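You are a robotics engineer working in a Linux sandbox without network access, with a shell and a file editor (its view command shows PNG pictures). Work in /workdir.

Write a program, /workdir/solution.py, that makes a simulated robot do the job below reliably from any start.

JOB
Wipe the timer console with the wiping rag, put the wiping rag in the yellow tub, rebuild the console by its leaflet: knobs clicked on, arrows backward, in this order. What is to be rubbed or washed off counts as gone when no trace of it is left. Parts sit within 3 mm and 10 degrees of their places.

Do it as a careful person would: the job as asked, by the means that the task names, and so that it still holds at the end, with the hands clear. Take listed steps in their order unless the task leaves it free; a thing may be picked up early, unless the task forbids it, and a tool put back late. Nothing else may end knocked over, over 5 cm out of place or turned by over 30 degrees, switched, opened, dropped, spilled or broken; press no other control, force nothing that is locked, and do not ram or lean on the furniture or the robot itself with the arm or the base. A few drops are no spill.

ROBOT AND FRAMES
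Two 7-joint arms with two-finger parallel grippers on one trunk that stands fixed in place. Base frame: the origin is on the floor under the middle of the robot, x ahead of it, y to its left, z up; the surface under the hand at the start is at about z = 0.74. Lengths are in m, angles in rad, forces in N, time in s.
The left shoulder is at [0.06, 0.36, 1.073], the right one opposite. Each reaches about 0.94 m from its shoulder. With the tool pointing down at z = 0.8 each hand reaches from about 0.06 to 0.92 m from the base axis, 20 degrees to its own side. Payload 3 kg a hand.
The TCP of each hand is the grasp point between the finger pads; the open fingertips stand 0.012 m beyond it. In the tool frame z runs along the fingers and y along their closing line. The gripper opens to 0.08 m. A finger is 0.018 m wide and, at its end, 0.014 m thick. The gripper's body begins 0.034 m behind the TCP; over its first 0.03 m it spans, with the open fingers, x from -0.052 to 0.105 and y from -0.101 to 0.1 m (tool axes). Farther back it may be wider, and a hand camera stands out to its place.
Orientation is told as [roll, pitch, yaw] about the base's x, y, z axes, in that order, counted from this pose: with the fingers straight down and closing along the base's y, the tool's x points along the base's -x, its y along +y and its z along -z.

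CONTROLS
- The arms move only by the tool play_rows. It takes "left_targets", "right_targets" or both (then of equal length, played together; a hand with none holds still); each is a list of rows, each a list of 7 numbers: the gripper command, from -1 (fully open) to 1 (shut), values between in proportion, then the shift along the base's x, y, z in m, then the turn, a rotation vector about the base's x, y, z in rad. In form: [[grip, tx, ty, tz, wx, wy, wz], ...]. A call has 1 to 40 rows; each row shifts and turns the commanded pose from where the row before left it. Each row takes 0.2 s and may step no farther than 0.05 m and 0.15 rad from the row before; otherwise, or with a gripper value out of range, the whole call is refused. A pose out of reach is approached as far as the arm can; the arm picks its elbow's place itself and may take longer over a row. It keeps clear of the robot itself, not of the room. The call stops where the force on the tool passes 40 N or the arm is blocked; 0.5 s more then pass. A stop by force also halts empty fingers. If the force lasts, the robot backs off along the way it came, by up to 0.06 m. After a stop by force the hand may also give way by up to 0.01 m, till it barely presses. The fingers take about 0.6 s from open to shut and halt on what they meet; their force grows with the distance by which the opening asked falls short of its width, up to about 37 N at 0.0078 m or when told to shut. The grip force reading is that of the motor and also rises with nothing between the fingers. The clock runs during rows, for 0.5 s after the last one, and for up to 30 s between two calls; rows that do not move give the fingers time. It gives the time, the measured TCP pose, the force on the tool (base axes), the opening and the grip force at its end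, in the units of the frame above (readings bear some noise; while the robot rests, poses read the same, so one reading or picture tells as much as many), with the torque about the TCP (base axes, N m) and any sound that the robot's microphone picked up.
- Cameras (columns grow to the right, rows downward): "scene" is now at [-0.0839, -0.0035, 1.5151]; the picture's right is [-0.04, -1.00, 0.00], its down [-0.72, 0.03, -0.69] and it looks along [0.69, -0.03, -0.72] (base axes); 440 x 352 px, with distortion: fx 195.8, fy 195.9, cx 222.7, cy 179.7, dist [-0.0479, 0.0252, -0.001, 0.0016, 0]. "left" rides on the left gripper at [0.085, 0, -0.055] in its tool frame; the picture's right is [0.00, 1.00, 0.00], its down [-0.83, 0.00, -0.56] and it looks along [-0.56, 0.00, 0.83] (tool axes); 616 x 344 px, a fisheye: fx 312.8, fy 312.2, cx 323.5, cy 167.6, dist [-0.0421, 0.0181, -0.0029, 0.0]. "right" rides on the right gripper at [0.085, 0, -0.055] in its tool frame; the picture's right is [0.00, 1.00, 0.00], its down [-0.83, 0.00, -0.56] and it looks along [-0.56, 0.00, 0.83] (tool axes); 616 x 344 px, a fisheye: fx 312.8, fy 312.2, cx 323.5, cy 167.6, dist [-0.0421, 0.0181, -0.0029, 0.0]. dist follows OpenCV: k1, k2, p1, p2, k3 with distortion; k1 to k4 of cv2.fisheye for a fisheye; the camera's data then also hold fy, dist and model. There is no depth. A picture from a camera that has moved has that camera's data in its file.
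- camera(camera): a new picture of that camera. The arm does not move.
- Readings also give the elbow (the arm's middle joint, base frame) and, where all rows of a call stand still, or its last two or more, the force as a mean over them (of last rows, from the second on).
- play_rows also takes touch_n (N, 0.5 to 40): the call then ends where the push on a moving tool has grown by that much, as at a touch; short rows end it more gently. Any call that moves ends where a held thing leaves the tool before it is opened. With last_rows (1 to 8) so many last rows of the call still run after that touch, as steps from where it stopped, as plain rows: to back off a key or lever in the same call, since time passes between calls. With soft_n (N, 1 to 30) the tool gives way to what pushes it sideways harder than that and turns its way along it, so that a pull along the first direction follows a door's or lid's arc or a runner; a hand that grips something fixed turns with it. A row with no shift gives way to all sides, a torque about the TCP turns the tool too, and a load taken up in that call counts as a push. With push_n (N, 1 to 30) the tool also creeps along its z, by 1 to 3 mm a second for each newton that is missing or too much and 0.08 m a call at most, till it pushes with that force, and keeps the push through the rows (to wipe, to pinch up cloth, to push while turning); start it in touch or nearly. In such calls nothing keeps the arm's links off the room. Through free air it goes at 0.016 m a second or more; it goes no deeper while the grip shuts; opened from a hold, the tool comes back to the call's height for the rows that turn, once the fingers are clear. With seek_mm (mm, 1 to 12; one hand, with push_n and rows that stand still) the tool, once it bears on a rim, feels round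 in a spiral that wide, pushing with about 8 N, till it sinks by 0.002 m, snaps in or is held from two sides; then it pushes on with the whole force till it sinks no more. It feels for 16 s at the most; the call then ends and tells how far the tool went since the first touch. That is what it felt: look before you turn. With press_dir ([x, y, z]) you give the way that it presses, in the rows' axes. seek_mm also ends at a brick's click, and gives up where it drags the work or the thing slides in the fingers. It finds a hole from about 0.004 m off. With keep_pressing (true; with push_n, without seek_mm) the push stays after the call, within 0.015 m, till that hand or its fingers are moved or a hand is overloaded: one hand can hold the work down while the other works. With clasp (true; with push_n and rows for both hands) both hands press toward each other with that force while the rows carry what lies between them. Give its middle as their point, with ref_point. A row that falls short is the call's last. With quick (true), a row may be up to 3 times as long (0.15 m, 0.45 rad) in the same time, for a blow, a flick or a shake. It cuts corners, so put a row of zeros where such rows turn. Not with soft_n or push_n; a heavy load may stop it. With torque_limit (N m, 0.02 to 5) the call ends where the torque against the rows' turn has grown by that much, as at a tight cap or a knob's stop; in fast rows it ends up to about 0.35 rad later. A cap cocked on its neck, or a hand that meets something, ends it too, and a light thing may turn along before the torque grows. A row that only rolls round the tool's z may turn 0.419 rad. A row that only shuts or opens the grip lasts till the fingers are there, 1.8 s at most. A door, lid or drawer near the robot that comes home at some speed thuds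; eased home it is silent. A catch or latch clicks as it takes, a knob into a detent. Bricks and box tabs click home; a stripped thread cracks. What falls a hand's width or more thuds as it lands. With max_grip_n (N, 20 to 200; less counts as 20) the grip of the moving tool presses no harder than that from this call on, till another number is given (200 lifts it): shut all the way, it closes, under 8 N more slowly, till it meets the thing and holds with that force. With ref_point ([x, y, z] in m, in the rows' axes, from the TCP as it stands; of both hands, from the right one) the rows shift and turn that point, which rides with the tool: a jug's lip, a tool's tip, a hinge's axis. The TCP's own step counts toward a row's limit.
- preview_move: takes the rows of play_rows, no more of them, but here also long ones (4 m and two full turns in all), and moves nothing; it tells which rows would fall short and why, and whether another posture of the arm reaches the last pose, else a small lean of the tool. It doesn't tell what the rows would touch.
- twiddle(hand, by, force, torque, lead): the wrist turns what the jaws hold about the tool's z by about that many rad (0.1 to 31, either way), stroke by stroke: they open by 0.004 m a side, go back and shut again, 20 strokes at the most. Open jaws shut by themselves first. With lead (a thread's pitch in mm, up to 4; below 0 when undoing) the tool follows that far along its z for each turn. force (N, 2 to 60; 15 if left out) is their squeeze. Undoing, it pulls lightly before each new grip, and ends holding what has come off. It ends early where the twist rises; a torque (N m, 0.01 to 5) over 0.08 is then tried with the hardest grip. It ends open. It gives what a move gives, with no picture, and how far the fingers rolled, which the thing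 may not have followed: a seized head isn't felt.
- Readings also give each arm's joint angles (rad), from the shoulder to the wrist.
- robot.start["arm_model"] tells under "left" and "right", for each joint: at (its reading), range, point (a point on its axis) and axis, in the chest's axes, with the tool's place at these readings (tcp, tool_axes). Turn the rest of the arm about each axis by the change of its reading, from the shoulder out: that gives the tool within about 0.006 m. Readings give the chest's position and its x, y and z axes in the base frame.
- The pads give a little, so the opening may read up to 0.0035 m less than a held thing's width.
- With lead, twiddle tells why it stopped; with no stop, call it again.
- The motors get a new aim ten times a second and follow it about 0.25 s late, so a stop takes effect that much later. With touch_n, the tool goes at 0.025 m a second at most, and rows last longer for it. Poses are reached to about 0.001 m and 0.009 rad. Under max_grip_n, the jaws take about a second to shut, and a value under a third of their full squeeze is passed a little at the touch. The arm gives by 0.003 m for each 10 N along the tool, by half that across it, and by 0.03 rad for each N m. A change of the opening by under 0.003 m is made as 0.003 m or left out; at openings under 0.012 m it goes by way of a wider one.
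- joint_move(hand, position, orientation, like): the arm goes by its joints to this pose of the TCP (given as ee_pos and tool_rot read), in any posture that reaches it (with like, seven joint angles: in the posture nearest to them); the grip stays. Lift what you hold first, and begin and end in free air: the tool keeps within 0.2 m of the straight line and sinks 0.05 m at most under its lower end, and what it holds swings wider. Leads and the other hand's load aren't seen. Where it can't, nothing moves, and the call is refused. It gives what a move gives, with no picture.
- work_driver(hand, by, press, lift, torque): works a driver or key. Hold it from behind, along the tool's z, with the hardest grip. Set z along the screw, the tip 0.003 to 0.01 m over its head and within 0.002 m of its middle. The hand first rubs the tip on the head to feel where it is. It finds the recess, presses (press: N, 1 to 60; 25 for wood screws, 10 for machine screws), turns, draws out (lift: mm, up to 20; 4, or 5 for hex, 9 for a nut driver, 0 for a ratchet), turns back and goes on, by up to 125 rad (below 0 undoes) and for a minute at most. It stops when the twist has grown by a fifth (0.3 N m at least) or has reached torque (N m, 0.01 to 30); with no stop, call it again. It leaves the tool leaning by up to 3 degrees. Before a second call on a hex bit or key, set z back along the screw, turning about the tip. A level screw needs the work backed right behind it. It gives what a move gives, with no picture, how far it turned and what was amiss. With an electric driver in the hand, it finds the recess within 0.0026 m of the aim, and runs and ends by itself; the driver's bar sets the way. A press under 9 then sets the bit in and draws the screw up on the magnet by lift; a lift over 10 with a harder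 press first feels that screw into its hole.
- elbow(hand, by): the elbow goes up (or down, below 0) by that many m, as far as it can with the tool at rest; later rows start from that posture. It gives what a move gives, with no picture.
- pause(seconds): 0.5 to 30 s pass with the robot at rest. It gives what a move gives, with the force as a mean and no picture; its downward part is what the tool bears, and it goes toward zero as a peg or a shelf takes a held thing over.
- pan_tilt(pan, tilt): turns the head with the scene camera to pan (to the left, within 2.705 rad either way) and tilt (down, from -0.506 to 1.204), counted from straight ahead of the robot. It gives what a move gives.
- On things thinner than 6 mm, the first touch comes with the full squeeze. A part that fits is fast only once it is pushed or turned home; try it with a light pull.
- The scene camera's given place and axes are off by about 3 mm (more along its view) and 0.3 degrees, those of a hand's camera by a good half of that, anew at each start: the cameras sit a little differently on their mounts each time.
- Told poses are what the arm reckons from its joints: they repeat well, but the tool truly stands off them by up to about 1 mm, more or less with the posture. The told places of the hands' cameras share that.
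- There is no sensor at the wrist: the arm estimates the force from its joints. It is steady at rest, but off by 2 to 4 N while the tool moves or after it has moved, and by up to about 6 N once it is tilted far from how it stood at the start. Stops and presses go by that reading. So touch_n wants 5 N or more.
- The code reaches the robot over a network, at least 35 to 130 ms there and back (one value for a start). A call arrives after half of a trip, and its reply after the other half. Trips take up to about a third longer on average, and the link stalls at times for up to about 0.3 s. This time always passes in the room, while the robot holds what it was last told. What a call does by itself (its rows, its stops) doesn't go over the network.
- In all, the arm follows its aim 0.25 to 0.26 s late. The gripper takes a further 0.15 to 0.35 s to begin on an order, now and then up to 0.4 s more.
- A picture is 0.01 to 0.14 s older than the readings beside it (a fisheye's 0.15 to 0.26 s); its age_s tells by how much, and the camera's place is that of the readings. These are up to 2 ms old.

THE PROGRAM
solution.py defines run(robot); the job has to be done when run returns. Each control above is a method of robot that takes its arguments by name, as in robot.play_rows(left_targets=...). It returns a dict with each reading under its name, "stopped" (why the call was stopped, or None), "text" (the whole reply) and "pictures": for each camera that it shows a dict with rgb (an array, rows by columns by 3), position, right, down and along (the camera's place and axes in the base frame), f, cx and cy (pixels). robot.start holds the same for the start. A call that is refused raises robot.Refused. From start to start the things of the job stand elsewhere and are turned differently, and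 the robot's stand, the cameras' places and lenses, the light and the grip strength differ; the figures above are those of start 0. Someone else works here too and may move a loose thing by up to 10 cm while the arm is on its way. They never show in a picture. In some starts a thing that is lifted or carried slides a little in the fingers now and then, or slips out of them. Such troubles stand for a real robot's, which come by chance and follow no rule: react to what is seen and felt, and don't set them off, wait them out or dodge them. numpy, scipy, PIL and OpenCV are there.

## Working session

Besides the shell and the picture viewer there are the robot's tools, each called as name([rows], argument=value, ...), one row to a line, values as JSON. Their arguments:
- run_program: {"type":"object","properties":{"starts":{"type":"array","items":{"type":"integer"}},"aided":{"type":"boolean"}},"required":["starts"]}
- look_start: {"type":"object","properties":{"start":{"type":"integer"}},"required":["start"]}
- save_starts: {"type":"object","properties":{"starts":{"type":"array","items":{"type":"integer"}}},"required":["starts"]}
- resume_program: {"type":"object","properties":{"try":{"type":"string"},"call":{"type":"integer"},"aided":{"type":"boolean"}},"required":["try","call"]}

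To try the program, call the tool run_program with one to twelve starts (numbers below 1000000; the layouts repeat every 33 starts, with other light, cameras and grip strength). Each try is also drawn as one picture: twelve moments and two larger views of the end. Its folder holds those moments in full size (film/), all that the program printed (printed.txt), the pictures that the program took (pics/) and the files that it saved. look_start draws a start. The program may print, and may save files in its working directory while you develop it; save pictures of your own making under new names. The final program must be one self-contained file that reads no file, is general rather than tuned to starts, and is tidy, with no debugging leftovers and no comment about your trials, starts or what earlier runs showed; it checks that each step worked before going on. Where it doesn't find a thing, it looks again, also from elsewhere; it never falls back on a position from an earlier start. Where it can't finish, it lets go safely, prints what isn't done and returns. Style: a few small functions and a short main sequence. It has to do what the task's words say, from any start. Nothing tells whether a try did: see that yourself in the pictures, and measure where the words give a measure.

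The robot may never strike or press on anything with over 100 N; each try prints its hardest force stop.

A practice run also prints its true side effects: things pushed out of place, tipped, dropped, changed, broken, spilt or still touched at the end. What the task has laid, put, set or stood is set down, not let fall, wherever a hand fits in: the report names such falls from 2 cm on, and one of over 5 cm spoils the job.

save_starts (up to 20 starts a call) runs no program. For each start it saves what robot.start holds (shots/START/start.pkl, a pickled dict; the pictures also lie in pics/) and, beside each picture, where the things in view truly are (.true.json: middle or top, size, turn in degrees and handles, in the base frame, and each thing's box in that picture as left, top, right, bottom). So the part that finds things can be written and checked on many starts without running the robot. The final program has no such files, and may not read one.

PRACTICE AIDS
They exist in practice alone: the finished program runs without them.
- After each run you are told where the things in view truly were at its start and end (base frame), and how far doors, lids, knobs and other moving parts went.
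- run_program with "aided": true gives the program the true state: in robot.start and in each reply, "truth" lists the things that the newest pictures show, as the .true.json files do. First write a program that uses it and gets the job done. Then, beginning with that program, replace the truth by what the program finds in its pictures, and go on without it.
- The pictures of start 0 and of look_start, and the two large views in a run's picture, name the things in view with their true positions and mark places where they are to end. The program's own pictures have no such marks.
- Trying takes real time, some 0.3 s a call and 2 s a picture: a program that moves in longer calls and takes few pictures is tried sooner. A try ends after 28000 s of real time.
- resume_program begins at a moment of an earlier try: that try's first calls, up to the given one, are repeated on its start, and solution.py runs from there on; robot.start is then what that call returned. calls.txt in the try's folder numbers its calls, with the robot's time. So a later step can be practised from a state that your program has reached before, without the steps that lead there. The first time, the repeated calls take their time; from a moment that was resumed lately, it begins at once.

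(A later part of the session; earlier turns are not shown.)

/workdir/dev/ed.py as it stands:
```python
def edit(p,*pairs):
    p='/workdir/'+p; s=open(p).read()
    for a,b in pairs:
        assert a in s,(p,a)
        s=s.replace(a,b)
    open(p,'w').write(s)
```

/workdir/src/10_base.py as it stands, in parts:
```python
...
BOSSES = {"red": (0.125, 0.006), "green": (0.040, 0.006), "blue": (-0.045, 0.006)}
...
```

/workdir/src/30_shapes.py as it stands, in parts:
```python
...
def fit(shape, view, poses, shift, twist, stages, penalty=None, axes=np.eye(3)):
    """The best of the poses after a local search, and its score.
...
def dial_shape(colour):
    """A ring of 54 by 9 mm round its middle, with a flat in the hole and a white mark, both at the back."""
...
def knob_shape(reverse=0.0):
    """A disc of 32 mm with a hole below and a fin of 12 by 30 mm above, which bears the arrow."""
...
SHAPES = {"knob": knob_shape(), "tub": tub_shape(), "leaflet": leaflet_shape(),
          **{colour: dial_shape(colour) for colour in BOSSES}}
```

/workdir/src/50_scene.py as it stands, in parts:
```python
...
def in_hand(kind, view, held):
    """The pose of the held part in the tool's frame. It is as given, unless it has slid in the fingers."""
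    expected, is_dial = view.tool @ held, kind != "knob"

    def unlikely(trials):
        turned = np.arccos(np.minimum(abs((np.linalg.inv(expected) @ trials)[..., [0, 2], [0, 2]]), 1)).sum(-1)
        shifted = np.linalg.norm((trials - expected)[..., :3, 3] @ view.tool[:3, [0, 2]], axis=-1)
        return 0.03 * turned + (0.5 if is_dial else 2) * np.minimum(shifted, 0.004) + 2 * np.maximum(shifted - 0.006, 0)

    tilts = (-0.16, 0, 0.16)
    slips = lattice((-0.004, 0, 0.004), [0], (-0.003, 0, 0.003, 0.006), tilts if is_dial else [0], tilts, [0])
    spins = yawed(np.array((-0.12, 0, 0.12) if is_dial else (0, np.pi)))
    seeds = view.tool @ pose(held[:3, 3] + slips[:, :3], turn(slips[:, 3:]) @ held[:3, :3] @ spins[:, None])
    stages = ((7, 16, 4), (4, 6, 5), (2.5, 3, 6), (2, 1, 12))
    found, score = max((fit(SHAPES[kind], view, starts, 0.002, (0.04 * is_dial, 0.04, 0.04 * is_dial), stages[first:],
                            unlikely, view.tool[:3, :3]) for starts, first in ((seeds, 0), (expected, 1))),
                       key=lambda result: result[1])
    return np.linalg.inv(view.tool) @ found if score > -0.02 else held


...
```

```bash
cd /workdir; cat src/60_arm.py src/70_bench.py src/80_wipe.py
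```

```text
# ---------------------------------------------------------------- arms

CAMERA, SIGHT = np.array([0.085, 0, -0.055]), np.array([-0.56, 0, 0.83])    # in the tool's frame
HANGING_RAG = at_height(circle(0.05, 8), 0.17)


def hand_points(opening):
    """Points on the fingers and on the rest of the hand, in the tool's frame."""
    fingers = [(x, side * (opening / 2 + y), z) for side in (-1, 1) for x in (-0.009, 0, 0.009)
               for y, z in ((0, 0.012), (0.007, 0.012), (0.014, 0.012), (0.014, 0), (0.02, -0.015), (0.027, -0.03))]
    return np.array(fingers), np.concatenate([
        lattice(np.linspace(-0.024, 0.024, 4), np.linspace(-0.102, 0.102, 13), [-0.034]),
        lattice((-0.03, 0.03), np.linspace(-0.102, 0.102, 7), (-0.06, -0.11)),
        lattice((-0.052, -0.038), (-0.016, 0, 0.016), (-0.044, -0.08)),
        lattice((0.076, 0.094, 0.112), (-0.015, 0, 0.015), (-0.047, -0.08)),
        at_height(circle(0.093, 12), -0.12), at_height(circle(0.11, 12), -0.2)])


def tool_axes(yaw, pitch=0.0, roll=0.0):
    """Tool axes: pitch leans the tool about its closing line, the camera going up; roll tilts that line."""
    angles = np.stack(np.broadcast_arrays(yaw, roll, pitch), -1).astype(float)
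    return Rotation.from_euler("ZXY", angles.reshape(-1, 3)).as_matrix().reshape(angles.shape + (3,)) @ DOWN


def tool_choices(yaw_step, pitches, rolls=(0,)):
    return tool_axes(*np.radians(lattice(np.arange(0, 360, yaw_step), pitches, rolls)).T)


def lean_of(poses):
    return angle(poses[..., :3, 2], -UP)


def unless(allowed):
    """A cost that rules out what is not allowed."""
    return np.where(allowed, 0, np.inf)


class Arm:
    def __init__(self, robot, name):
        self.robot, self.name, self.side = robot, name, 1 if name == "left" else -1
        self.shoulder = SHOULDER * [1, self.side, 1]
        self.rest = pose([0.33, 0.48 * self.side, 1.1], DOWN)
        self.reading, self.opening, self.snaps, self.offsets = robot.start, 0.08, 0, []
        self.holds, self.held = None, np.eye(4)     # the kind of thing in the hand, and its pose in the tool's frame

    @property
    def pose(self):
        axes = Rotation.from_euler("xyz", self.reading[self.name + "_tool_rot"]).as_matrix() @ DOWN
        return pose(self.reading[self.name + "_ee_pos"], axes)

    @property
    def width(self):
        return self.reading[self.name + "_grip_width"]

    def split(self, poses):
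        """The tool's lean as a rotation vector, its yaw within the wrist's range, and the wrist's turn."""
        axis = np.cross(poses[..., :3, 2], UP)
        lean = axis / np.sinc(lean_of(poses) / np.pi)[..., None]
        level = turn(-lean) @ poses[..., :3, :3] @ DOWN
        out = poses[..., :3, 3] - 0.2 * poses[..., :3, 2] - self.shoulder
        middle = np.arctan2(out[..., 1], out[..., 0]) - self.side * np.pi / 4
        wrist = wrap(np.arctan2(level[..., 1, 0], level[..., 0, 0]) - middle)
        return lean, middle + wrist, wrist

    def strain(self, poses):
        """Zero for easy poses, rising toward the limits of the arm, infinite beyond them."""
        z = poses[..., :3, 2]
        out = poses[..., :3, 3] - 0.207 * z - self.shoulder
        along = np.sum(out * z, -1)
        stretch = np.hypot(along, np.sqrt(np.sum(out ** 2, -1) - along ** 2) - 0.088)
        near = np.maximum.reduce([(stretch - 0.68) / 0.035, (0.38 - stretch) / 0.11,
                                  (np.abs(self.split(poses)[2]) - 2.3) / 0.4, 0 * stretch])
        return np.where(near < 1, near ** 2, np.inf)

    def line(self, start, goal, step=0.045):
        """Poses from start to goal, one for each row, turning the way that the wrist allows."""
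        (lean0, yaw0, _), (lean1, yaw1, _) = self.split(start), self.split(goal)
        shift = goal[:3, 3] - start[:3, 3]
        count = np.ceil(max(np.linalg.norm(shift) / step, (abs(yaw1 - yaw0) + np.linalg.norm(lean1 - lean0)) / 0.14))
        t = np.arange(1, count + 1) / max(count, 1)
        axes = turn(lean0 + np.outer(t, lean1 - lean0)) @ yawed(yaw0 + t * (yaw1 - yaw0)) @ DOWN
        return list(pose(start[:3, 3] + np.outer(t, shift), axes))

    def rows(self, path):
        path = [self.pose, *path]
        return [[1 - self.opening / 0.04, *(b[:3, 3] - a[:3, 3]).tolist(),
                 *Rotation.from_matrix(b[:3, :3] @ a[:3, :3].T).as_rotvec().tolist()] for a, b in zip(path, path[1:])]

    def follow(self, path, **options):
        """Play a path of poses. Gives the reason why it stopped, or None."""
        rows = self.rows(path)
        for first in range(0, len(rows), 40):
            self.reading = self.robot.play_rows(**{self.name + "_targets": rows[first:first + 40]}, **options)
            self.snaps += sum(line.startswith("heard") and "snap" in line for line in self.reading["text"].splitlines())
            if self.reading["stopped"]:
                return self.reading["stopped"]
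        return None

    def glide(self, goal, step=0.045, **options):
        return self.follow(self.line(self.pose, goal, step) + [goal], **options)

    def stay(self, rows, **options):
        return self.follow([self.pose] * rows, **options)

    def jaws(self, opening):
        """Set the opening. A stop by force halts the fingers too, so they are then told again."""
        self.opening = opening
        for _ in range(3):
            if not self.stay(3):
                return

    def grip(self, kind, held, least, most):
        """Shut the jaws on a thing whose width is within these bounds."""
        self.jaws(0.0)
        if not least < self.width < most:
            raise Failed(f"the jaws missed the {NAMES[kind]}")
        self.holds, self.held = kind, held

    def release(self):
        """Open the jaws a little and draw the hand up."""
        self.jaws(np.clip(self.width + 0.014, 0.05 if self.holds == "rag" else 0.03, 0.08))
        self.holds = None
        self.glide(raised(self.pose, 0.05), 0.02)
        self.jaws(0.08)

    def lower(self, goal, touch=8):
        """Go to goal slowly, or till the hand touches something. Tells by how much it stays above goal."""
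        self.glide(goal, 0.003, touch_n=touch)
        self.check_hold()
        return self.pose[2, 3] - goal[2, 3]

    def is_fast(self):
        """Ease off, then lift what the hand holds a little. Tells whether it resists."""
        self.stay(4)
        start = self.pose
        stopped = self.glide(raised(start, 0.008), 0.002, touch_n=5)
        return bool(stopped) and self.pose[2, 3] < start[2, 3] + 0.004

    def check_hold(self):
        if self.holds and self.width < (0.001 if self.holds == "rag" else 0.006):
            raise Failed(f"the {NAMES[self.holds]} slipped out of the hand")

    def route(self, goal, heights):
        """Up, across and down to goal, as low as the height map allows."""
        start, points = self.pose, np.concatenate(hand_points(max(self.opening, self.width)))
        if self.holds:
            points = np.r_[points, HANGING_RAG if self.holds == "rag" else place(self.held, SHAPES[self.holds].body)]
        across = np.array([start] + self.line(start, goal, 0.01))
        level = (across[:, 2, 3] + heights.lift(across, points, floor=BOARD + 0.02)).max() + 0.015
        corners = [start, *(raised(end, max(0.0, level - end[2, 3])) for end in (start, goal)), goal]
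        return [p for a, b in zip(corners, corners[1:]) for p in self.line(a, b)] + [goal]

    def can_follow(self, path):
        rows = self.rows(path[::-(len(path) // 40 + 1)][::-1])
        return "every row is in reach" in self.robot.preview_move(**{self.name + "_targets": rows})["text"]

    def distance(self, poses):
        """How far poses are from the tool's, counting 0.1 m for a radian."""
        turned = np.arccos(np.clip((np.einsum("...ij,ij", poses[..., :3, :3], self.pose[:3, :3]) - 1) / 2, -1, 1))
        return np.linalg.norm(poses[..., :3, 3] - self.pose[:3, 3], axis=-1) + 0.1 * turned

    def travel(self, goal, heights):
        if self.distance(goal) > 0.003:
            stopped = self.follow(self.route(goal, heights))
            self.check_hold()
            if stopped or self.distance(goal) > 0.01:
                raise Failed(f"the {self.name} hand did not get to its place")

    def look(self):
        return View(self.robot.camera(camera=self.name)["pictures"][self.name], self.pose, self.width, self.offsets)


class Bench:
    """The two arms, and what they know of the table."""
    LOOKOUTS = {"right": [(0.48, -0.2), (0.69, -0.45), (0.67, -0.15)], "left": [(0.68, 0.2), (0.5, 0.32)]}

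    def __init__(self, robot):
        self.scene, self.arms = Scene(), [Arm(robot, name) for name in self.LOOKOUTS]
        self.variety, self.amiss = 0, []

    def other(self, arm):
        return self.arms[arm is self.arms[0]]

    def park(self, arm):
        if not arm.holds:
            arm.travel(arm.rest, self.scene.obstacles())

    def go(self, arm, goal):
        self.park(self.other(arm))
        arm.travel(goal, self.scene.obstacles())

    def survey(self):
        """Look over the whole table, each time from somewhat different places, and again from nearer if need be."""
        for number, nearer in enumerate((0, 0.08, 0.04)):
            views = []
            for arm in sorted(self.arms, key=lambda arm: -arm.distance(arm.rest)):
                for lookout in self.LOOKOUTS[arm.name]:
                    x, y, yaw = self.variety * RANDOM.uniform(-1, 1, 3) * [0.02, 0.04, 0.2]
                    self.go(arm, pose([lookout[0] + x - nearer, lookout[1] + y, 1.12], tool_axes(yaw, 0.25)))
                    views.append(arm.look())
            self.variety = 1
            if self.scene.survey(views, is_last=number == 2):
                return
        raise Failed("the console, its board, its leaflet and the tub are not all to be seen")

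    def choose(self, poses, costs, above=0.0, arms=None):
        """The arm and the index of the cheapest pose that it can come down to from above."""
        arms = arms or self.arms
        costs = np.array([cost + 0.3 * np.maximum(arm.strain(poses), arm.strain(raised(poses, above)))
                          + 0.3 * np.minimum(arm.distance(poses), 0.6) + 0.03 * abs(arm.split(poses)[2])
                          for arm, cost in zip(arms, np.broadcast_to(costs, (len(arms), len(poses))))])
        for _ in range(10):
            which, index = np.unravel_index(costs.argmin(), costs.shape)
            if costs[which, index] == np.inf:
                break
            arm, goal = arms[which], poses[index]
            self.park(self.other(arm))
            if arm.can_follow(arm.route(raised(goal, above), self.scene.obstacles()) + [goal]):
                return arm, index
            costs[which, np.einsum("kij,ij->k", poses[:, :3, :3], goal[:3, :3]) > 2.9] = np.inf
        raise Failed("no arm gets there")

    def inspect(self, point, distance, unlike=()):
        """A picture of a point from about that distance: steeply from above, but from another side than those views."""
        axes = np.tile(tool_choices(15, range(-30, 36, 10), range(-30, 31, 15)), (2, 1, 1))
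        farther = np.repeat([0, 0.06], len(axes) // 2)
        poses = pose(point - axes @ CAMERA - (distance + farther)[:, None] * (axes @ SIGHT), axes)
        room = -self.scene.obstacles().lift(poses, np.concatenate(hand_points(0.08)))
        costs = angle(axes @ SIGHT, -UP) + lean_of(poses) + 5 * farther + unless(room > 0.02)
        for view in unlike:
            costs += 4 * np.maximum(0.55 - angle(axes @ SIGHT, view.axes[:, 2]), 0)
        empty = [arm for arm in self.arms if not arm.holds]
        arm, index = self.choose(poses, costs + 0.15 * RANDOM.random(len(poses)), arms=empty)
        self.go(arm, poses[index])
        return arm.look()


# ---------------------------------------------------------------- wiping

RAG_AXES = tool_choices(15, (-15, -8, 0, 8, 15), (-10, 0, 10))[:, None]


def rag_costs(scene, poses):
    """What speaks against poses for work with the rag: a lean, and little room round the hand's body."""
    body = hand_points(0.08)[1]
    room, rubbed = -scene.obstacles(clothes=False).lift(poses, body), np.maximum(scene.clothes.lift(poses, body), 0)
    return 2 * lean_of(poses) + 20 * rubbed + 20 * np.maximum(0.02 - room, 0) + unless(room > 0.003)


def ways_to_work(scene, arm, points):
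    """For each way of leaning the tool, its pose at the first of the points, and the cost of reaching them all.

    On the console it may lean only a little, lest a finger's corner reach past the cloth and drag the console.
    """
    poses = pose(np.reshape(points, (-1, 3)), RAG_AXES)
    is_safe = (lean_of(poses) < 0.18) | ~scene.over_console(0)[Heights.cells(poses[..., :3, 3])]
    return poses[:, 0], rag_costs(scene, poses).max(1) + (0.5 * arm.strain(poses) + unless(is_safe)).max(1)


def can_work(scene, arm, points):
    return ways_to_work(scene, arm, points)[1].min() < np.inf


def hover_with_rag(bench, arm, points, above):
    """Bring the hand over the first of the points, turned so that it reaches them all. Gives its pose there."""
    poses, costs = ways_to_work(bench.scene, arm, points)
    goal = poses[bench.choose(poses, costs, above, [arm])[1]]
    bench.go(arm, raised(goal, above))
    return goal


def rag_grasps(scene):
    """Tool poses over the rag, and their costs. The best are deep within it and have nothing rigid between the jaws."""
    if scene.rag is None:
        raise Failed("the rag is not to be seen")
    depth = blur(depth_within(scene.rag), 8)
    spots = Heights.XY[::5, ::5][depth[::5, ::5] > 0.4 * depth.max()]
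    poses, heights = pose(at_height(spots, TABLE), RAG_AXES).reshape(-1, 4, 4), scene.obstacles(clothes=False)
    sweep = lattice((-0.012, 0.012), np.linspace(-0.056, 0.056, 20), [0.012])
    poses = raised(poses, np.maximum(heights.lift(poses, sweep), heights.lift(poses, hand_points(0.08)[1]) + 0.005))
    gap = poses[:, 2, 3] - scene.heights().at(poses[:, :3, 3])
    return poses, rag_costs(scene, poses) + 100 * (depth.max() - depth[Heights.cells(poses[:, :3, 3])]) + 60 * gap


def pick_rag(bench, points):
    """Take the rag by its middle, if possible with an arm that can work at the points. Gives that arm."""
    scene, before = bench.scene, None
    unfit = np.array([[3 * (not can_work(scene, arm, points))] for arm in bench.arms])
    for _ in range(5):
        poses, costs = rag_grasps(scene)
        arm, index = bench.choose(poses, costs + unfit, 0.12)
        goal = poses[index]
        bench.go(arm, raised(goal, 0.12))
        if before is not None and np.linalg.norm((goal - before)[:2, 3]) < 0.025:
            break
        before, scene.rag = goal, find_rag([arm.look()], scene.heights())
    arm.glide(raised(goal, 0.045), 0.02)
    if arm.lower(goal, 6) > 0.03:
        raise Failed("something is in the way over the rag")
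    arm.grip("rag", np.eye(4), 0.0015, 0.05)
    return arm


def shed_rag(arm):
    """Rise from the rag. A fold of it can stay hooked over a finger; that is twisted and shaken off."""
    low = arm.pose
    twisted = [low @ spun(by) for by in (1.2, -1.2)]
    for number in range(6):
        arm.glide(raised(low, 0.1), 0.02)
        if not rag_clings(arm.look()):
            return
        arm.glide(low, 0.02)
        if number % 2:
            arm.follow([raised(low, 0.1), low] * 3 + [low], quick=True)
        else:
            for goal in twisted:
                if arm.strain(goal) < 1:
                    arm.glide(goal)
            arm.glide(low)


def lay_rag(bench, arm, point):
    goal = hover_with_rag(bench, arm, point, 0.17)
    arm.glide(raised(goal, 0.04), 0.015)
    arm.lower(goal, 6)
    arm.release()
    shed_rag(arm)
    bench.scene.rag = np.linalg.norm(Heights.XY - point[:2], axis=-1) < 0.05


def hold_rag(bench, points):
    """The arm that has the rag and can work at the points. The arms pass the rag on by way of the table."""
    for _ in range(3):
        arm = next((arm for arm in bench.arms if arm.holds), None) or pick_rag(bench, points)
        if can_work(bench.scene, arm, points):
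            return arm
        lay_rag(bench, arm, bench.scene.free_place() + 0.025 * UP)
    raise Failed("no arm gets the rag there")


def strokes():
    """The corners of a path to and fro over the console's open end, lengthwise and then across it."""
    first, last, half = OPEN_END
    along = np.stack(np.meshgrid([first + 0.003, last], np.linspace(-0.9 * half, 0.9 * half, 6)), -1)
    across = np.stack(np.meshgrid(np.linspace(first + 0.006, last - 0.006, 7), [half, -half], indexing="ij"), -1)
    for lanes in (along, across):
        lanes[1::2] = lanes[1::2, ::-1].copy()
    return at_height(np.r_[along.reshape(-1, 2), across.reshape(-1, 2)], 0.016)


def rub(bench, arm, corners):
    """Rub the rag along the corners. Tells whether it got to their end without catching or sinking over an edge."""
    goal = hover_with_rag(bench, arm, np.r_[[corners.mean(0)], corners], 0.17)
    arm.glide(raised(goal, 0.03), 0.015)
    if not 0.001 < arm.lower(raised(goal, -0.012), 6) < 0.035:
        raise Failed("the rag does not bear on the console")
    press = {"push_n": 6, "press_dir": [0, 0, -1]}
    arm.stay(4, **press)
    for number, corner in enumerate(pose(corners + arm.pose[:3, 3] - goal[:3, 3], goal[:3, :3])):
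        stopped = arm.follow(arm.line(arm.pose, corner, 0.012 if number > 1 else 0.007), **press)
        arm.check_hold()
        if stopped or arm.pose[2, 3] < corner[2, 3] - 0.012:
            return False
    return True


def is_clean(bench, middle):
    """Glare can pass for dust, so a patch counts as dusty only if it looks so from three sides."""
    views, dust = [], True
    while len(views) < 3 and np.any(dust):
        views.append(bench.inspect(middle, 0.2, views))
        bench.scene.sight_console(views[-1])
        dust &= find_dust(views[-1], bench.scene.console)
    bench.scene.tub = newest(find_tub(views), bench.scene.tub)
    return not dust.any()


def wipe(bench):
    """Wipe the console till the other hand's camera sees no dust on it."""
    for _ in range(2):
        corners = place(bench.scene.console, strokes())
        arm, middle = hold_rag(bench, corners), corners.mean(0)
        is_rubbed = rub(bench, arm, corners)
        bench.go(arm, pose([0.62, middle[1] + 0.38 * arm.side, 1.05], DOWN))
        if is_clean(bench, middle) and is_rubbed:
            return
    raise Failed("dust is left on the console")


def stow(bench):
    """Lay the rag in the tub, and see that all of it is inside."""
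    scene = bench.scene
    arm = hold_rag(bench, scene.in_tub())
    hover_with_rag(bench, arm, scene.in_tub(), 0.2)
    scene.sight_tub(arm.look())
    lay_rag(bench, arm, scene.in_tub())
    bench.survey()
    if scene.rag is None or (scene.rag & ~scene.over_tub(0.005)).sum() > 0.03 * scene.rag.sum():
        raise Failed("the rag is not all in the tub")
```

```bash
cd /workdir; cat src/85_parts.py src/90_run.py; cat dev/hook.py; cat dev/sum.py; cat dev/b12.py; cat build.sh
```

```text
# ---------------------------------------------------------------- dials and knobs

# Ways to take a part: its axis that the jaws close along (None: anywhere across its disc), its width there,
# the jaws' opening, how far they may have to twist it, and the tool's angles to its axis, from and to.
KNOB_GRIPS = [(0, 0.0112, 0.026, 0.12, 0, 1.75), (0, 0.0112, 0.044, 0.55, 0, 1.75),
              (1, 0.030, 0.046, 0.2, 0, 1.75), (None, 0.032, 0.048, 0, 1.6, 3.2)]
DIAL_GRIPS = [(None, 0.054, 0.066, 0, 0, 3.2), (None, 0.054, 0.076, 0, 0, 3.2)]
GRASP_AXES = tool_choices(7.5, (-25, -18, -10, 0, 10, 20, 30, 40, 45), range(-20, 21, 10))
HOVER = 0.05


def squaring(own, axis):
    """For a part's axes in the tool's frame: its line that the jaws close on, and its axes once they have."""
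    if axis is None:
        line = [0, 1, 0] - own[:, 1:2, 2] * own[:, :, 2]
    else:
        line = own[:, :, axis] * np.copysign(1, own[:, 1:2, axis])
    line /= np.linalg.norm(line, axis=1, keepdims=True) + 1e-9
    return line, between(line, np.array([0, 1, 0])) @ own


def grasps(scene, part, grip):
    """Tool poses round a part, its poses in the hand once the jaws have squared it, and the cost of each."""
    axis, width, opening, twist, least, most = grip
    axes = yawed(np.arctan2(part[1, axis or 0], part[0, axis or 0])) @ GRASP_AXES
    line, squared = squaring(np.swapaxes(axes, 1, 2) @ part[:3, :3], axis)
    sine, _, cosine = (squared[:, :, 2] * [1, 1, -1]).T
    depth = (0.012 * abs(cosine) + 0.009 * abs(sine) - 0.003) * (np.sign(cosine) if axis is None else 1)
    held = pose(-depth[:, None] * squared[:, :, 2], squared)
    tools = pose(part[:3, 3] - np.einsum("kij,kj->ki", axes, held[:, :3, 3]), axes)

    heights, (fingers, body) = scene.obstacles(part[:3, 3], clothes=False), hand_points(opening)
    rise = np.maximum.reduce([heights.lift(tools, fingers) + 0.001, heights.lift(tools, body) + 0.005, 0 * depth])
    tools, held[:, :3, 3] = raised(tools, rise), held[:, :3, 3] - rise[:, None] * axes[:, 2]
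    slant, skew = np.arctan2(sine, cosine), angle(line, np.array([0, 1, 0]))
    allowed = (least <= abs(slant)) & (abs(slant) <= most) & (abs(line[:, 2]) < 0.3) & (rise < 0.007)
    costs = (0.8 * lean_of(tools) + 0.8 * skew + 2 * abs(line[:, 2]) + 200 * rise + 0.002 / (opening - width)
             + 0.4 * (axis == 1) + 20 * np.maximum(scene.clothes.lift(tools, np.r_[fingers, body]), 0)
             + 20 * np.maximum(heights.lift(tools, body) + 0.015, 0)
             + 2 * abs(slant - np.clip(slant, -0.45, 0.85)) + 3 * abs(slant - np.clip(slant, -1.3, 1.7)))
    return tools, held, costs + unless(allowed & (axis is None or abs(line[:, 0]) < twist))


def seating_effort(arm, kind, held, seat):
    """How hard it is for the arm to seat parts that it holds like this; above 1 it had better not."""
    tools = seat @ np.linalg.inv(held)
    is_squared = (kind != "knob") | (abs(held[..., 1, 0]) > 0.7)        # a fin that is held by its ends can spin
    strain = np.maximum(arm.strain(tools), arm.strain(raised(tools, HOVER)))
    return np.maximum(lean_of(tools) / 0.3, strain) + unless(is_squared)


def find(bench, kind):
    """The pose of a loose part of that kind."""
    spots = bench.scene.spots[kind]
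    while spots:
        part = bench.scene.locate(kind, bench.inspect(spots[0], 0.17), spots[0])
        if part is not None:
            return part
        spots.pop(0)
    raise Failed(f"no loose {NAMES[kind]} is to be seen")


def hover_over(bench, kind, part, seat):
    """Bring a hand over the part for the best grasp. Gives the arm, the grasp, the part's pose in it, and the grip."""
    grips = KNOB_GRIPS if kind == "knob" else DIAL_GRIPS
    bench.scene.note(kind, part[:3, 3])
    tools, held, costs = map(np.concatenate, zip(*(grasps(bench.scene, part, grip) for grip in grips)))
    efforts = np.array([seating_effort(arm, kind, held, seat) for arm in bench.arms])
    arm, index = bench.choose(tools, costs + np.where(efforts < 0.75, 0.5 * efforts, 0.9), HOVER)
    bench.go(arm, raised(tools[index], HOVER))
    return arm, tools[index], held[index], grips[index * len(grips) // len(tools)]


def pick(bench, kind, seat):
    """Take a part, once a look from just above shows it where it was. Gives the arm that holds it."""
    part = find(bench, kind)
    for _ in range(5):
        before, arm = part, hover_over(bench, kind, part, seat)[0]
        part = bench.scene.locate(kind, arm.look(), before[:3, 3], before)
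        if part is None:
            part = find(bench, kind)
        if np.linalg.norm((part - before)[:3, 3]) < 0.007:
            break
    else:
        raise Failed(f"the {NAMES[kind]} does not stay in its place")
    arm, tool, held, (_, width, opening, *_) = hover_over(bench, kind, part, seat)
    arm.jaws(opening)
    arm.glide(raised(tool, 0.03), 0.02)
    if arm.lower(tool) > 0.003:
        raise Failed(f"a finger met something at the {NAMES[kind]}")
    arm.grip(kind, held, width - 0.004, width + 0.003)
    bench.scene.spots[kind].pop(0)
    return arm


def set_down(bench, arm):
    """Stand the held part where there is room, as upright as may be. On the console the hand can lean farther."""
    scene, kind, heights = bench.scene, arm.holds, bench.scene.obstacles()
    places = np.r_[[scene.free_place()], place(scene.console, [(-0.17, y, 0) for y in (-0.02, 0.02)])]
    axes = tool_choices(15, range(-60, 81, 5))
    tools = pose(places[:, None] - axes @ arm.held[:3, 3], axes).reshape(-1, 4, 4)
    tools = raised(tools, heights.lift(tools, place(arm.held, SHAPES[kind].body)))
    fingers, body = hand_points(arm.width + 0.014)
    tilt, high = angle(tools[:, :3, :3] @ arm.held[:3, 2], UP), np.arange(len(tools)) >= len(axes)
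    clear = (heights.lift(tools, fingers) < 0.003) & (heights.lift(tools, body) < -0.006)
    costs = 2 * tilt + 0.2 * lean_of(tools) + 0.8 * high + unless(clear & (~high | (tilt < 0.7)))
    goal = tools[bench.choose(tools, costs, HOVER, [arm])[1]]
    bench.go(arm, raised(goal, HOVER))
    arm.glide(raised(goal, 0.015), 0.02)
    arm.lower(raised(goal, -0.006), 6)
    spot = (arm.pose @ arm.held)[:3, 3]
    arm.release()
    scene.spots[kind].insert(0, spot)


def aim(bench, arm, boss):
    """Hold the part over its seat and measure both in one picture. Gives the tool's pose that seats it, or None."""
    scene, kind = bench.scene, arm.holds
    for _ in range(4):
        if seating_effort(arm, kind, arm.held, scene.seat(kind, boss)) > 1:
            return None
        bench.go(arm, raised(scene.seat(kind, boss) @ np.linalg.inv(arm.held), 0.06))
        view = arm.look()
        scene.sight_console(view)
        arm.held = in_hand(kind, view, arm.held)
        goal = scene.seat(kind, boss) @ np.linalg.inv(arm.held)
        if arm.distance(raised(goal, 0.06)) < 0.012:
            return goal
    return None


def push_home(arm, force):
    """Push slowly till the push has grown by that force."""
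    arm.glide(raised(arm.pose, -0.02), 0.001, touch_n=force)


def push_on(arm, goal):
    """Lower the held part onto its seat, feeling for it if need be, and push a knob home. Tells whether it is on."""
    snaps = arm.snaps
    arm.glide(raised(goal, 0.022), 0.02)
    arm.lower(raised(goal, -0.004), 7)
    for least, options in ((0.003, {}), (0.006, {"seek_mm": 4})):
        if arm.pose[2, 3] > goal[2, 3] + least and arm.snaps == snaps:
            arm.stay(8, push_n=9, press_dir=[0, 0, -1], **options)
    arm.check_hold()
    is_down = arm.pose[2, 3] < goal[2, 3] + 0.0045
    if arm.holds != "knob":
        return is_down
    for force in (20, 32):
        if is_down and arm.snaps == snaps:
            push_home(arm, force)
    if is_down and arm.snaps == snaps and arm.is_fast():
        push_home(arm, 32)
        return True
    return arm.snaps > snaps


def is_seated(scene, kind, boss, view):
    """Whether the picture shows the part within 3 mm and 10 degrees of its place."""
    scene.sight_console(view)
    seat = scene.seat(kind, boss)
    seeds = seat @ spun(np.arange(0, 2 * np.pi, np.pi / 18))
    found, score = fit(SHAPES[kind], view, seeds, (0.001, 0.001, 0), (0, 0, 0.05), ((3, 4, 4), (2, 2, 5), (1.2, 1, 12)))
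    error = np.linalg.inv(seat) @ found
    return (score > 0.04 and np.linalg.norm(error[:3, 3]) < 0.003
            and abs(np.arctan2(error[1, 0], error[0, 0])) < np.radians(10))


def put_on(bench, arm, boss):
    """Seat the held part and let go of it. Tells whether that came about."""
    for _ in range(3):
        goal = aim(bench, arm, boss)
        if goal is None:
            break
        if push_on(arm, goal):
            arm.release()
            return True
        arm.glide(raised(arm.pose, 0.02), 0.005)
    return False


def fetch_and_seat(bench, kind, boss):
    """A part that cannot go on as it was taken is stood down and taken anew. Gives the arm that seated it."""
    scene = bench.scene
    scene.spots[kind].sort(key=lambda spot: np.linalg.norm((spot - scene.seat(kind, boss)[:3, 3])[:2]) > 0.03)
    for _ in range(6):
        arm = pick(bench, kind, scene.seat(kind, boss))
        if put_on(bench, arm, boss):
            return arm
        set_down(bench, arm)
    raise Failed(f"the {NAMES[kind]} does not go on")


def mount(bench, kind, boss):
    """Put a dial or a knob in its place, and see that it sits right."""
    scene, views = bench.scene, []
    mounted = scene.knobs if kind == "knob" else scene.dials
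    if boss not in mounted:
        views.append(fetch_and_seat(bench, kind, boss).look())
        mounted.append(boss)
    while not (views and is_seated(scene, kind, boss, views[-1])):
        if len(views) < 3:
            views.append(bench.inspect(scene.seat(kind, boss)[:3, 3], 0.16, views))
        elif kind == "knob":        # once clicked on it does not turn, and pulling it off would lift the console
            bench.amiss.append(f"the knob on the {boss} dial is on, but does not sit right")
            return
        else:
            mounted.remove(boss)
            raise Failed(f"the {NAMES[kind]} does not sit right")


# ---------------------------------------------------------------- the job

def let_go(bench):
    """Put down whatever the hands hold, and open them."""
    for arm in bench.arms:
        try:
            arm.check_hold()
            if arm.holds == "rag":
                lay_rag(bench, arm, bench.scene.free_place() + 0.025 * UP)
            elif arm.holds:
                set_down(bench, arm)
        except Failed:
            if arm.width > 0.001:
                arm.lower(pose([*arm.pose[:2, 3], TABLE], arm.pose[:3, :3]))
        if arm.opening < 0.08:
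            arm.release()


def attempt(bench, step, *arguments):
    """Do a step; after a mishap look over the table and begin it anew. Tells whether it is done."""
    for number in range(8):
        try:
            if number:
                bench.survey()
            step(bench, *arguments)
            return True
        except Failed as trouble:
            print(f"{step.__name__}: {trouble}")
            let_go(bench)
    return False


def run(robot):
    bench = Bench(robot)
    steps = {"looking over the table": (Bench.survey,), "wiping the console": (wipe,), "the rag in the tub": (stow,),
             **{f"the {boss} dial": (mount, boss, boss) for boss in BOSSES},
             **{f"the knob on the {boss} dial": (mount, "knob", boss) for boss in BOSSES}}
    left = list(steps)
    while left and attempt(bench, *steps[left[0]]):
        left.pop(0)
    for arm in bench.arms:
        attempt(bench, Bench.park, arm)
    print("Not done: " + "; ".join(bench.amiss + left) if bench.amiss or left else "Done.")


# ======================= development hook (not part of the final program)
import pickle, time, builtins
_F = open('log.txt', 'w', buffering=1)
def print(*a):
    builtins.print(*a, file=_F)
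    if not str(a[0]).lstrip().startswith('#'): builtins.print('[%d]' % _N[0], *a)
_T, _LOG, _N = {}, [], [0]
_SC = []
def _truth(name, near):
    c = [t for t in _T.get('now', []) if t['name'] == name and 'centre' in t]
    return min(c, key=lambda t: np.linalg.norm(np.array(t['centre']) - near[:3])) if c else None
def _yaw(P): return np.degrees(np.arctan2(P[1, 0], P[0, 0]))
def _cmp(kind, P):
    if P is None: return 'None'
    o = '%s yaw %.0f tilt %.0f' % (np.round(P[:3, 3], 3).tolist(), _yaw(P), np.degrees(angle(P[:3, 2], UP)))
    t = _truth({'knob': 'timer knob', 'console': 'timer console'}.get(kind, kind + ' dial'), P[:3, 3])
    if t:
        e = P[:3, 3] - t['centre'] - (np.array([0, 0, .007]) if kind == 'console' else 0)
        o += ' | err %s yaw %.0f truetilt %s' % (np.round(e * 1000, 1).tolist(), (_yaw(P) - t['yaw'] + 180) % 360 - 180, t['tilt'])
    return o
class _Robot:
    def __init__(s, r): s.r, s.start, s.Refused = r, r.start, r.Refused
    def __getattr__(s, name):
        def call(**k):
            out = getattr(s.r, name)(**k); _N[0] += 1
            if name == 'camera': _T['now'] = out.get('truth') or []; _T['pic'] = out['pictures'][k['camera']]
            if name == 'preview_move' and 'every row is in reach' not in out['text']: print(' #%d preview:' % _N[0], out['text'][:260].replace('\n', ' '))
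            if name == 'play_rows':
                h = 'left' if 'left_targets' in k else 'right'
                extra = [l[:150] for l in out['text'].split('\n') if not l.startswith(('left', 'right', 'chest', 'head', 't:', 'stopped', 'stops so far'))]
                opts = {a: b for a, b in k.items() if 'targets' not in a and a != 'press_dir'}
                if opts or out['stopped'] or extra:
                    print(' #%d t%.0f' % (_N[0], out['t']), h[0], opts, out[h + '_ee_pos'], 'F', out[h + '_force'], 'w', out[h + '_grip_width'], (out['stopped'] or '').split('): ')[-1].replace('the force on the tool changed by as much as was asked', 'TOUCH').split('; the comm')[0][:130], *extra)
                _T['elbow'] = min(_T.get('elbow', 9), out[h + '_elbow'][2])
            return out
        return call
def _wrap(owner, name, show):
    f = owner[name] if isinstance(owner, dict) else getattr(owner, name)
    def g(*a, **k):
        n = len(_SC); r = f(*a, **k); show(r, _SC[n:], *a, **k); return r
    g.__name__ = name
    owner.__setitem__(name, g) if isinstance(owner, dict) else setattr(owner, name, g)
def _tool(P):
    A = P[:3, :3] @ DOWN; y, r, p = Rotation.from_matrix(A).as_euler('ZXY', degrees=True)
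    return '%s yaw %.0f pitch %.0f roll %.0f' % (np.round(P[:3, 3], 4).tolist(), y, p, r)
_G = globals()
_wrap(_G, 'fit', lambda r, s, *a, **k: _SC.append(round(float(r[1]), 3)))
_wrap(Arm, 'look', lambda r, s, arm: _LOG.append(dict(n=_N[0], hand=arm.name, pic=_T['pic'], truth=_T['now'], tool=arm.pose, opening=arm.width, holds=arm.holds, held=arm.held)))
_wrap(Scene, 'locate', lambda r, s, S, kind, v, near, before=None: (print('#%d locate' % _N[0], kind, s, _cmp(kind, r)), _LOG[-1].update(locate=(kind, near, r), before=before, scene=(S.console, list(S.dials), list(S.knobs)))))
_wrap(Scene, 'sight_console', lambda r, s, S, v: (print('#%d console' % _N[0], s, _cmp('console', S.console)), _LOG[-1].update(console=S.console, dials=list(S.dials), knobs=list(S.knobs))))
_wrap(Scene, 'survey', lambda r, s, S, v, is_last=None: (print('#%d survey' % _N[0], r, _cmp('console', S.console), {k: [np.round(p[:2], 2).tolist() for p in q] for k, q in S.spots.items()}), _LOG[-1].update(survey=(list(S.dials), list(S.knobs)))))
_wrap(_G, 'in_hand', lambda r, s, kind, v, held: _LOG[-1].update(inhand=r) or print('#%d in_hand' % _N[0], kind, s, 'moved', np.round((r - held)[:3, 3] * 1000, 1).tolist(), _cmp(kind, v.tool @ r)))
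_wrap(_G, 'is_seated', lambda r, s, S, kind, boss, v: _LOG[-1].update(seated=(kind, boss)) or print('#%d seated' % _N[0], kind, boss, r, s, _cmp(kind, S.seat(kind, boss))))
_wrap(Arm, 'grip', lambda r, s, arm, kind, held, *a: print('#%d GRIP' % _N[0], arm.name, kind, _tool(arm.pose), 'w', arm.width, 'slant %.0f' % np.degrees(np.arctan2(held[0, 2], -held[2, 2]))))
_wrap(_G, 'set_down', lambda r, s, b, arm: print('#%d SET DOWN' % _N[0], _tool(arm.pose), 'tilt %.0f' % np.degrees(angle((arm.pose @ arm.held)[:3, 2], UP))))
_wrap(_G, 'aim', lambda r, s, b, arm, boss: print('#%d aim' % _N[0], boss, None if r is None else _tool(r)))
_wrap(_G, 'find_dust', lambda r, s, *a: (print('#%d dusty' % _N[0], r.sum()), _LOG[-1].update(dust=r)))
_wrap(_G, 'find_tub', lambda r, s, v: print('#%d tub' % _N[0], s, None if r is None else np.round(r[:2, 3], 3)))
_wrap(Scene, 'sight_tub', lambda r, s, S, v: print('#%d sight_tub' % _N[0], s, np.round(S.tub[:2, 3], 3), [t['centre'] for t in _T['now'] if t['name'] == 'yellow tub']))
_wrap(_G, 'rag_clings', lambda r, s, v: print('#%d clings' % _N[0], r, [(t.get('centre'), t.get('top_z')) for t in _T['now'] if t['name'] == 'wiping rag']))
_run = run
def _main(robot): _run(robot)
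def run(robot):
    try: _main(_Robot(robot))
    finally:
        print('calls', _N[0], 'pictures', len(_LOG), 'lowest elbow', _T.get('elbow'), 'cpu %.0f' % time.process_time())
        pickle.dump(_LOG, open('log.pkl', 'wb'))
# short account of runs: anomalies and final errors
import sys,glob,re,pickle,numpy as np
for d in sorted(glob.glob('/workdir/runs/'+sys.argv[1])):
    try: T=open(d+'/log.txt').read().splitlines()
    except FileNotFoundError: continue
    ev=[]
    for l in T:
        n=re.match(r'\s*#(\d+)',l); n=n.group(1) if n else ''
        if not n and not l.startswith(('Done','calls')): ev.append('!!'+l[:70])
        elif 'limit at' in l: ev.append(f'#{n} STOP'+re.search(r'at (\d+) N',l).group(1))
        elif 'SET DOWN' in l: ev.append(f'#{n} setdown'+l.split('tilt')[-1])
        elif 'seek_mm' in l: ev.append(f'#{n} seek'+('' if 'sank' in l else '?')+str([round(float(x)*1000) for x in re.findall(r'-?[\d.]+',l.split('touch: ')[-1].split(']')[0])[:3]]).replace(' ',''))
        elif 'locate' in l and l.endswith('None'): ev.append(f'#{n} none')
        elif 'preview' in l: ev.append(f'#{n} preview')
        elif 'seated' in l and 'False' in l: ev.append(f'#{n} unseated')
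        elif 'GRIP' in l and 'rag' in l: ev.append(f'#{n} rag{l.split()[2][0]}'+l.split(' w ')[1].split()[0])
        elif 'clings' in l: ev.append('cling'+l.split()[2][0])
        elif 'dusty' in l: ev.append('d'+l.split()[-1])
        elif 'sight_tub' in l: ev.append('tub'+l.split()[2])
        elif 'in_hand' in l:
            m=np.array(eval(l.split('moved ')[1].split(']')[0]+']')); q=max(eval('['+l.split('[')[1].split(']')[0]+']'))
            if np.linalg.norm(m)>4.5 or q<0.02: ev.append(f'#{n} slid{np.linalg.norm(m):.0f}(q{q})')
        elif 'locate' in l and 'err' in l:
            e=np.array(eval(l.split('err ')[1].split(']')[0]+']'))
            if np.linalg.norm(e)>4.5: ev.append(f'#{n} locerr{np.linalg.norm(e):.0f}')
        if 'heard' in l and 'snap' not in l: ev.append(f'#{n} '+l[l.index('heard'):][:30])
    print(d.split('/')[-1],'L%d'%(int(d.split('start')[-1])%33),' '.join(ev))
from lib import *
import copy
np.set_printoptions(suppress=True,linewidth=170)
C=[c for c in pickle.load(open('aim.pkl','rb')) if (c['kind']=='knob')==(sys.argv[1]=='knob')]
def both(shape,weight):
    s=copy.copy(shape); disc=np.abs(np.hypot(*s.points[:,:2].T)-0.016)<0.0005; disc&=s.points[:,2]<-0.005
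    if weight<0: disc=np.abs(s.weights-1)<0.01; weight=-weight
    s.layers=np.r_[s.layers,s.layers[disc]]; s.points=np.r_[s.points,s.points[disc]]; s.normals=np.r_[s.normals,s.normals[disc]]
    s.inward=np.r_[s.inward,-s.inward[disc]]; s.weights=np.r_[s.weights,weight*s.weights[disc]]
    vis=shape.visible; n=len(shape.points)
    def visible(view,poses):
        w=vis(view,poses); return np.concatenate([w,weight*w[:,disc]],1)
    s.visible=visible; return s
def run_case(c,w,shape,aniso):
    kind,view,held=c['kind'],w,c['held']
    expected, is_dial = view.tool @ held, kind != "knob"
    def unlikely(trials):
        turned = np.arccos(np.minimum(abs((np.linalg.inv(expected) @ trials)[..., [0, 2], [0, 2]]), 1)).sum(-1)
        d=(trials - expected)[..., :3, 3] @ view.tool[:3, [0, 2]]; shifted = np.linalg.norm(d, axis=-1)
        if aniso:
            beyond=np.linalg.norm(d-np.clip(d,(-0.004,-0.002),(0.004,0.008)),axis=-1)
            return 0.03 * turned + (0.5 if is_dial else 2) * np.minimum(shifted, 0.004) + aniso*beyond
        return 0.03 * turned + (0.5 if is_dial else 2) * np.minimum(shifted, 0.004) + 2 * np.maximum(shifted - 0.006, 0)
    tilts = (-0.16, 0, 0.16)
    slips = lattice((-0.004, 0, 0.004), [0], (-0.003, 0, 0.003, 0.006), tilts if is_dial else [0], tilts, [0])
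    spins = yawed(np.array((-0.12, 0, 0.12) if is_dial else (0, np.pi)))
    seeds = view.tool @ pose(held[:3, 3] + slips[:, :3], turn(slips[:, 3:]) @ held[:3, :3] @ spins[:, None])
    stages = ((7, 16, 4), (4, 6, 5), (2.5, 3, 6), (2, 1, 12))
    return max((fit(shape, view, starts, 0.002, (0.04 * is_dial, 0.04, 0.04 * is_dial), stages[first:], unlikely, view.tool[:3, :3]) for starts, first in ((seeds, 0), (expected, 1))), key=lambda result: result[1])
VAR=eval(sys.argv[2]); E={k:[] for k in VAR}
for c in C:
    w=V(c['v']); w.eye=c['eye']
    for k in VAR:
        sh=SHAPES[c['kind']]; sh=knob_shape(k[0]) if k[0] else sh
        f,s=run_case(c,w,sh,k[1]); E[k].append([*((f[:3,3]-c['true'])@w.tool[:3,:3]*1000),(yaw_of(f)-c['yaw']+180)%360-180,tilt_of(f)-c['tilt'],s*100])
for k,e in E.items():
    e=np.array(e); r=np.hypot(e[:,0],e[:,1]); print(k,len(e),'mean',np.round(e.mean(0),1),'sd',np.round(e.std(0),1),'xy',np.round(np.percentile(r,[50,90,97,100]),1),[(C[i]['run'],C[i]['n'],int(r[i])) for i in np.where((r>3.2)|(abs(e[:,3])>20))[0]])
#!/bin/sh
# usage: build.sh [dev files...]
cd /workdir && cat src/*.py "$@" > solution.py && python3 -m py_compile solution.py && rm -rf __pycache__ && wc -l solution.py
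```

```bash
cd /workdir; cat dev/ed.py; python3 - <<'E'
import sys; sys.path.insert(0,'dev')
from ed import edit
edit('src/50_scene.py',
('''        shifted = np.linalg.norm((trials - expected)[..., :3, 3] @ view.tool[:3, [0, 2]], axis=-1)
        return 0.03 * turned + (0.5 if is_dial else 2) * np.minimum(shifted, 0.004) + 2 * np.maximum(shifted - 0.006, 0)
''','''        shift = (trials - expected)[..., :3, 3] @ view.tool[:3, [0, 2]]
        beyond = np.linalg.norm(shift - np.clip(shift, (-0.004, -0.002), (0.004, 0.008)), axis=-1)
        return 0.03 * turned + (0.5 if is_dial else 2) * np.minimum(np.linalg.norm(shift, axis=-1), 0.004) + 5 * beyond
'''),
('''    found, score = max((fit(SHAPES[kind], view, starts, 0.002, (0.04 * is_dial, 0.04, 0.04 * is_dial), stages[first:],
                            unlikely, view.tool[:3, :3]) for starts, first in ((seeds, 0), (expected, 1))),
                       key=lambda result: result[1])
''','''    shape, twist = SHAPES[kind] if is_dial else HELD_KNOB, (0.04 * is_dial, 0.04, 0.04 * is_dial)
    found, score = max((fit(shape, view, starts, 0.002, twist, stages[first:], unlikely, view.tool[:3, :3])
                        for starts, first in ((seeds, 0), (expected, 1))), key=lambda result: result[1])
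'''))
edit('src/30_shapes.py',
('''          **{colour: dial_shape(colour) for colour in BOSSES}}
''','''          **{colour: dial_shape(colour) for colour in BOSSES}}
HELD_KNOB = knob_shape(reverse=0.3)     # shaded by the hand, it can be darker than what lies behind it
'''))
E
awk 'length>120{print FILENAME": "FNR}' src/*.py; ./build.sh dev/hook.py; python3 -c "import solution"; rm -rf __pycache__ log.txt; ls
```

```text
def edit(p,*pairs):
    p='/workdir/'+p; s=open(p).read()
    for a,b in pairs:
        assert a in s,(p,a)
        s=s.replace(a,b)
    open(p,'w').write(s)
1442 solution.py
build.sh
dev
pics
runs
shots
solution.py
src
start0
tools
v
```

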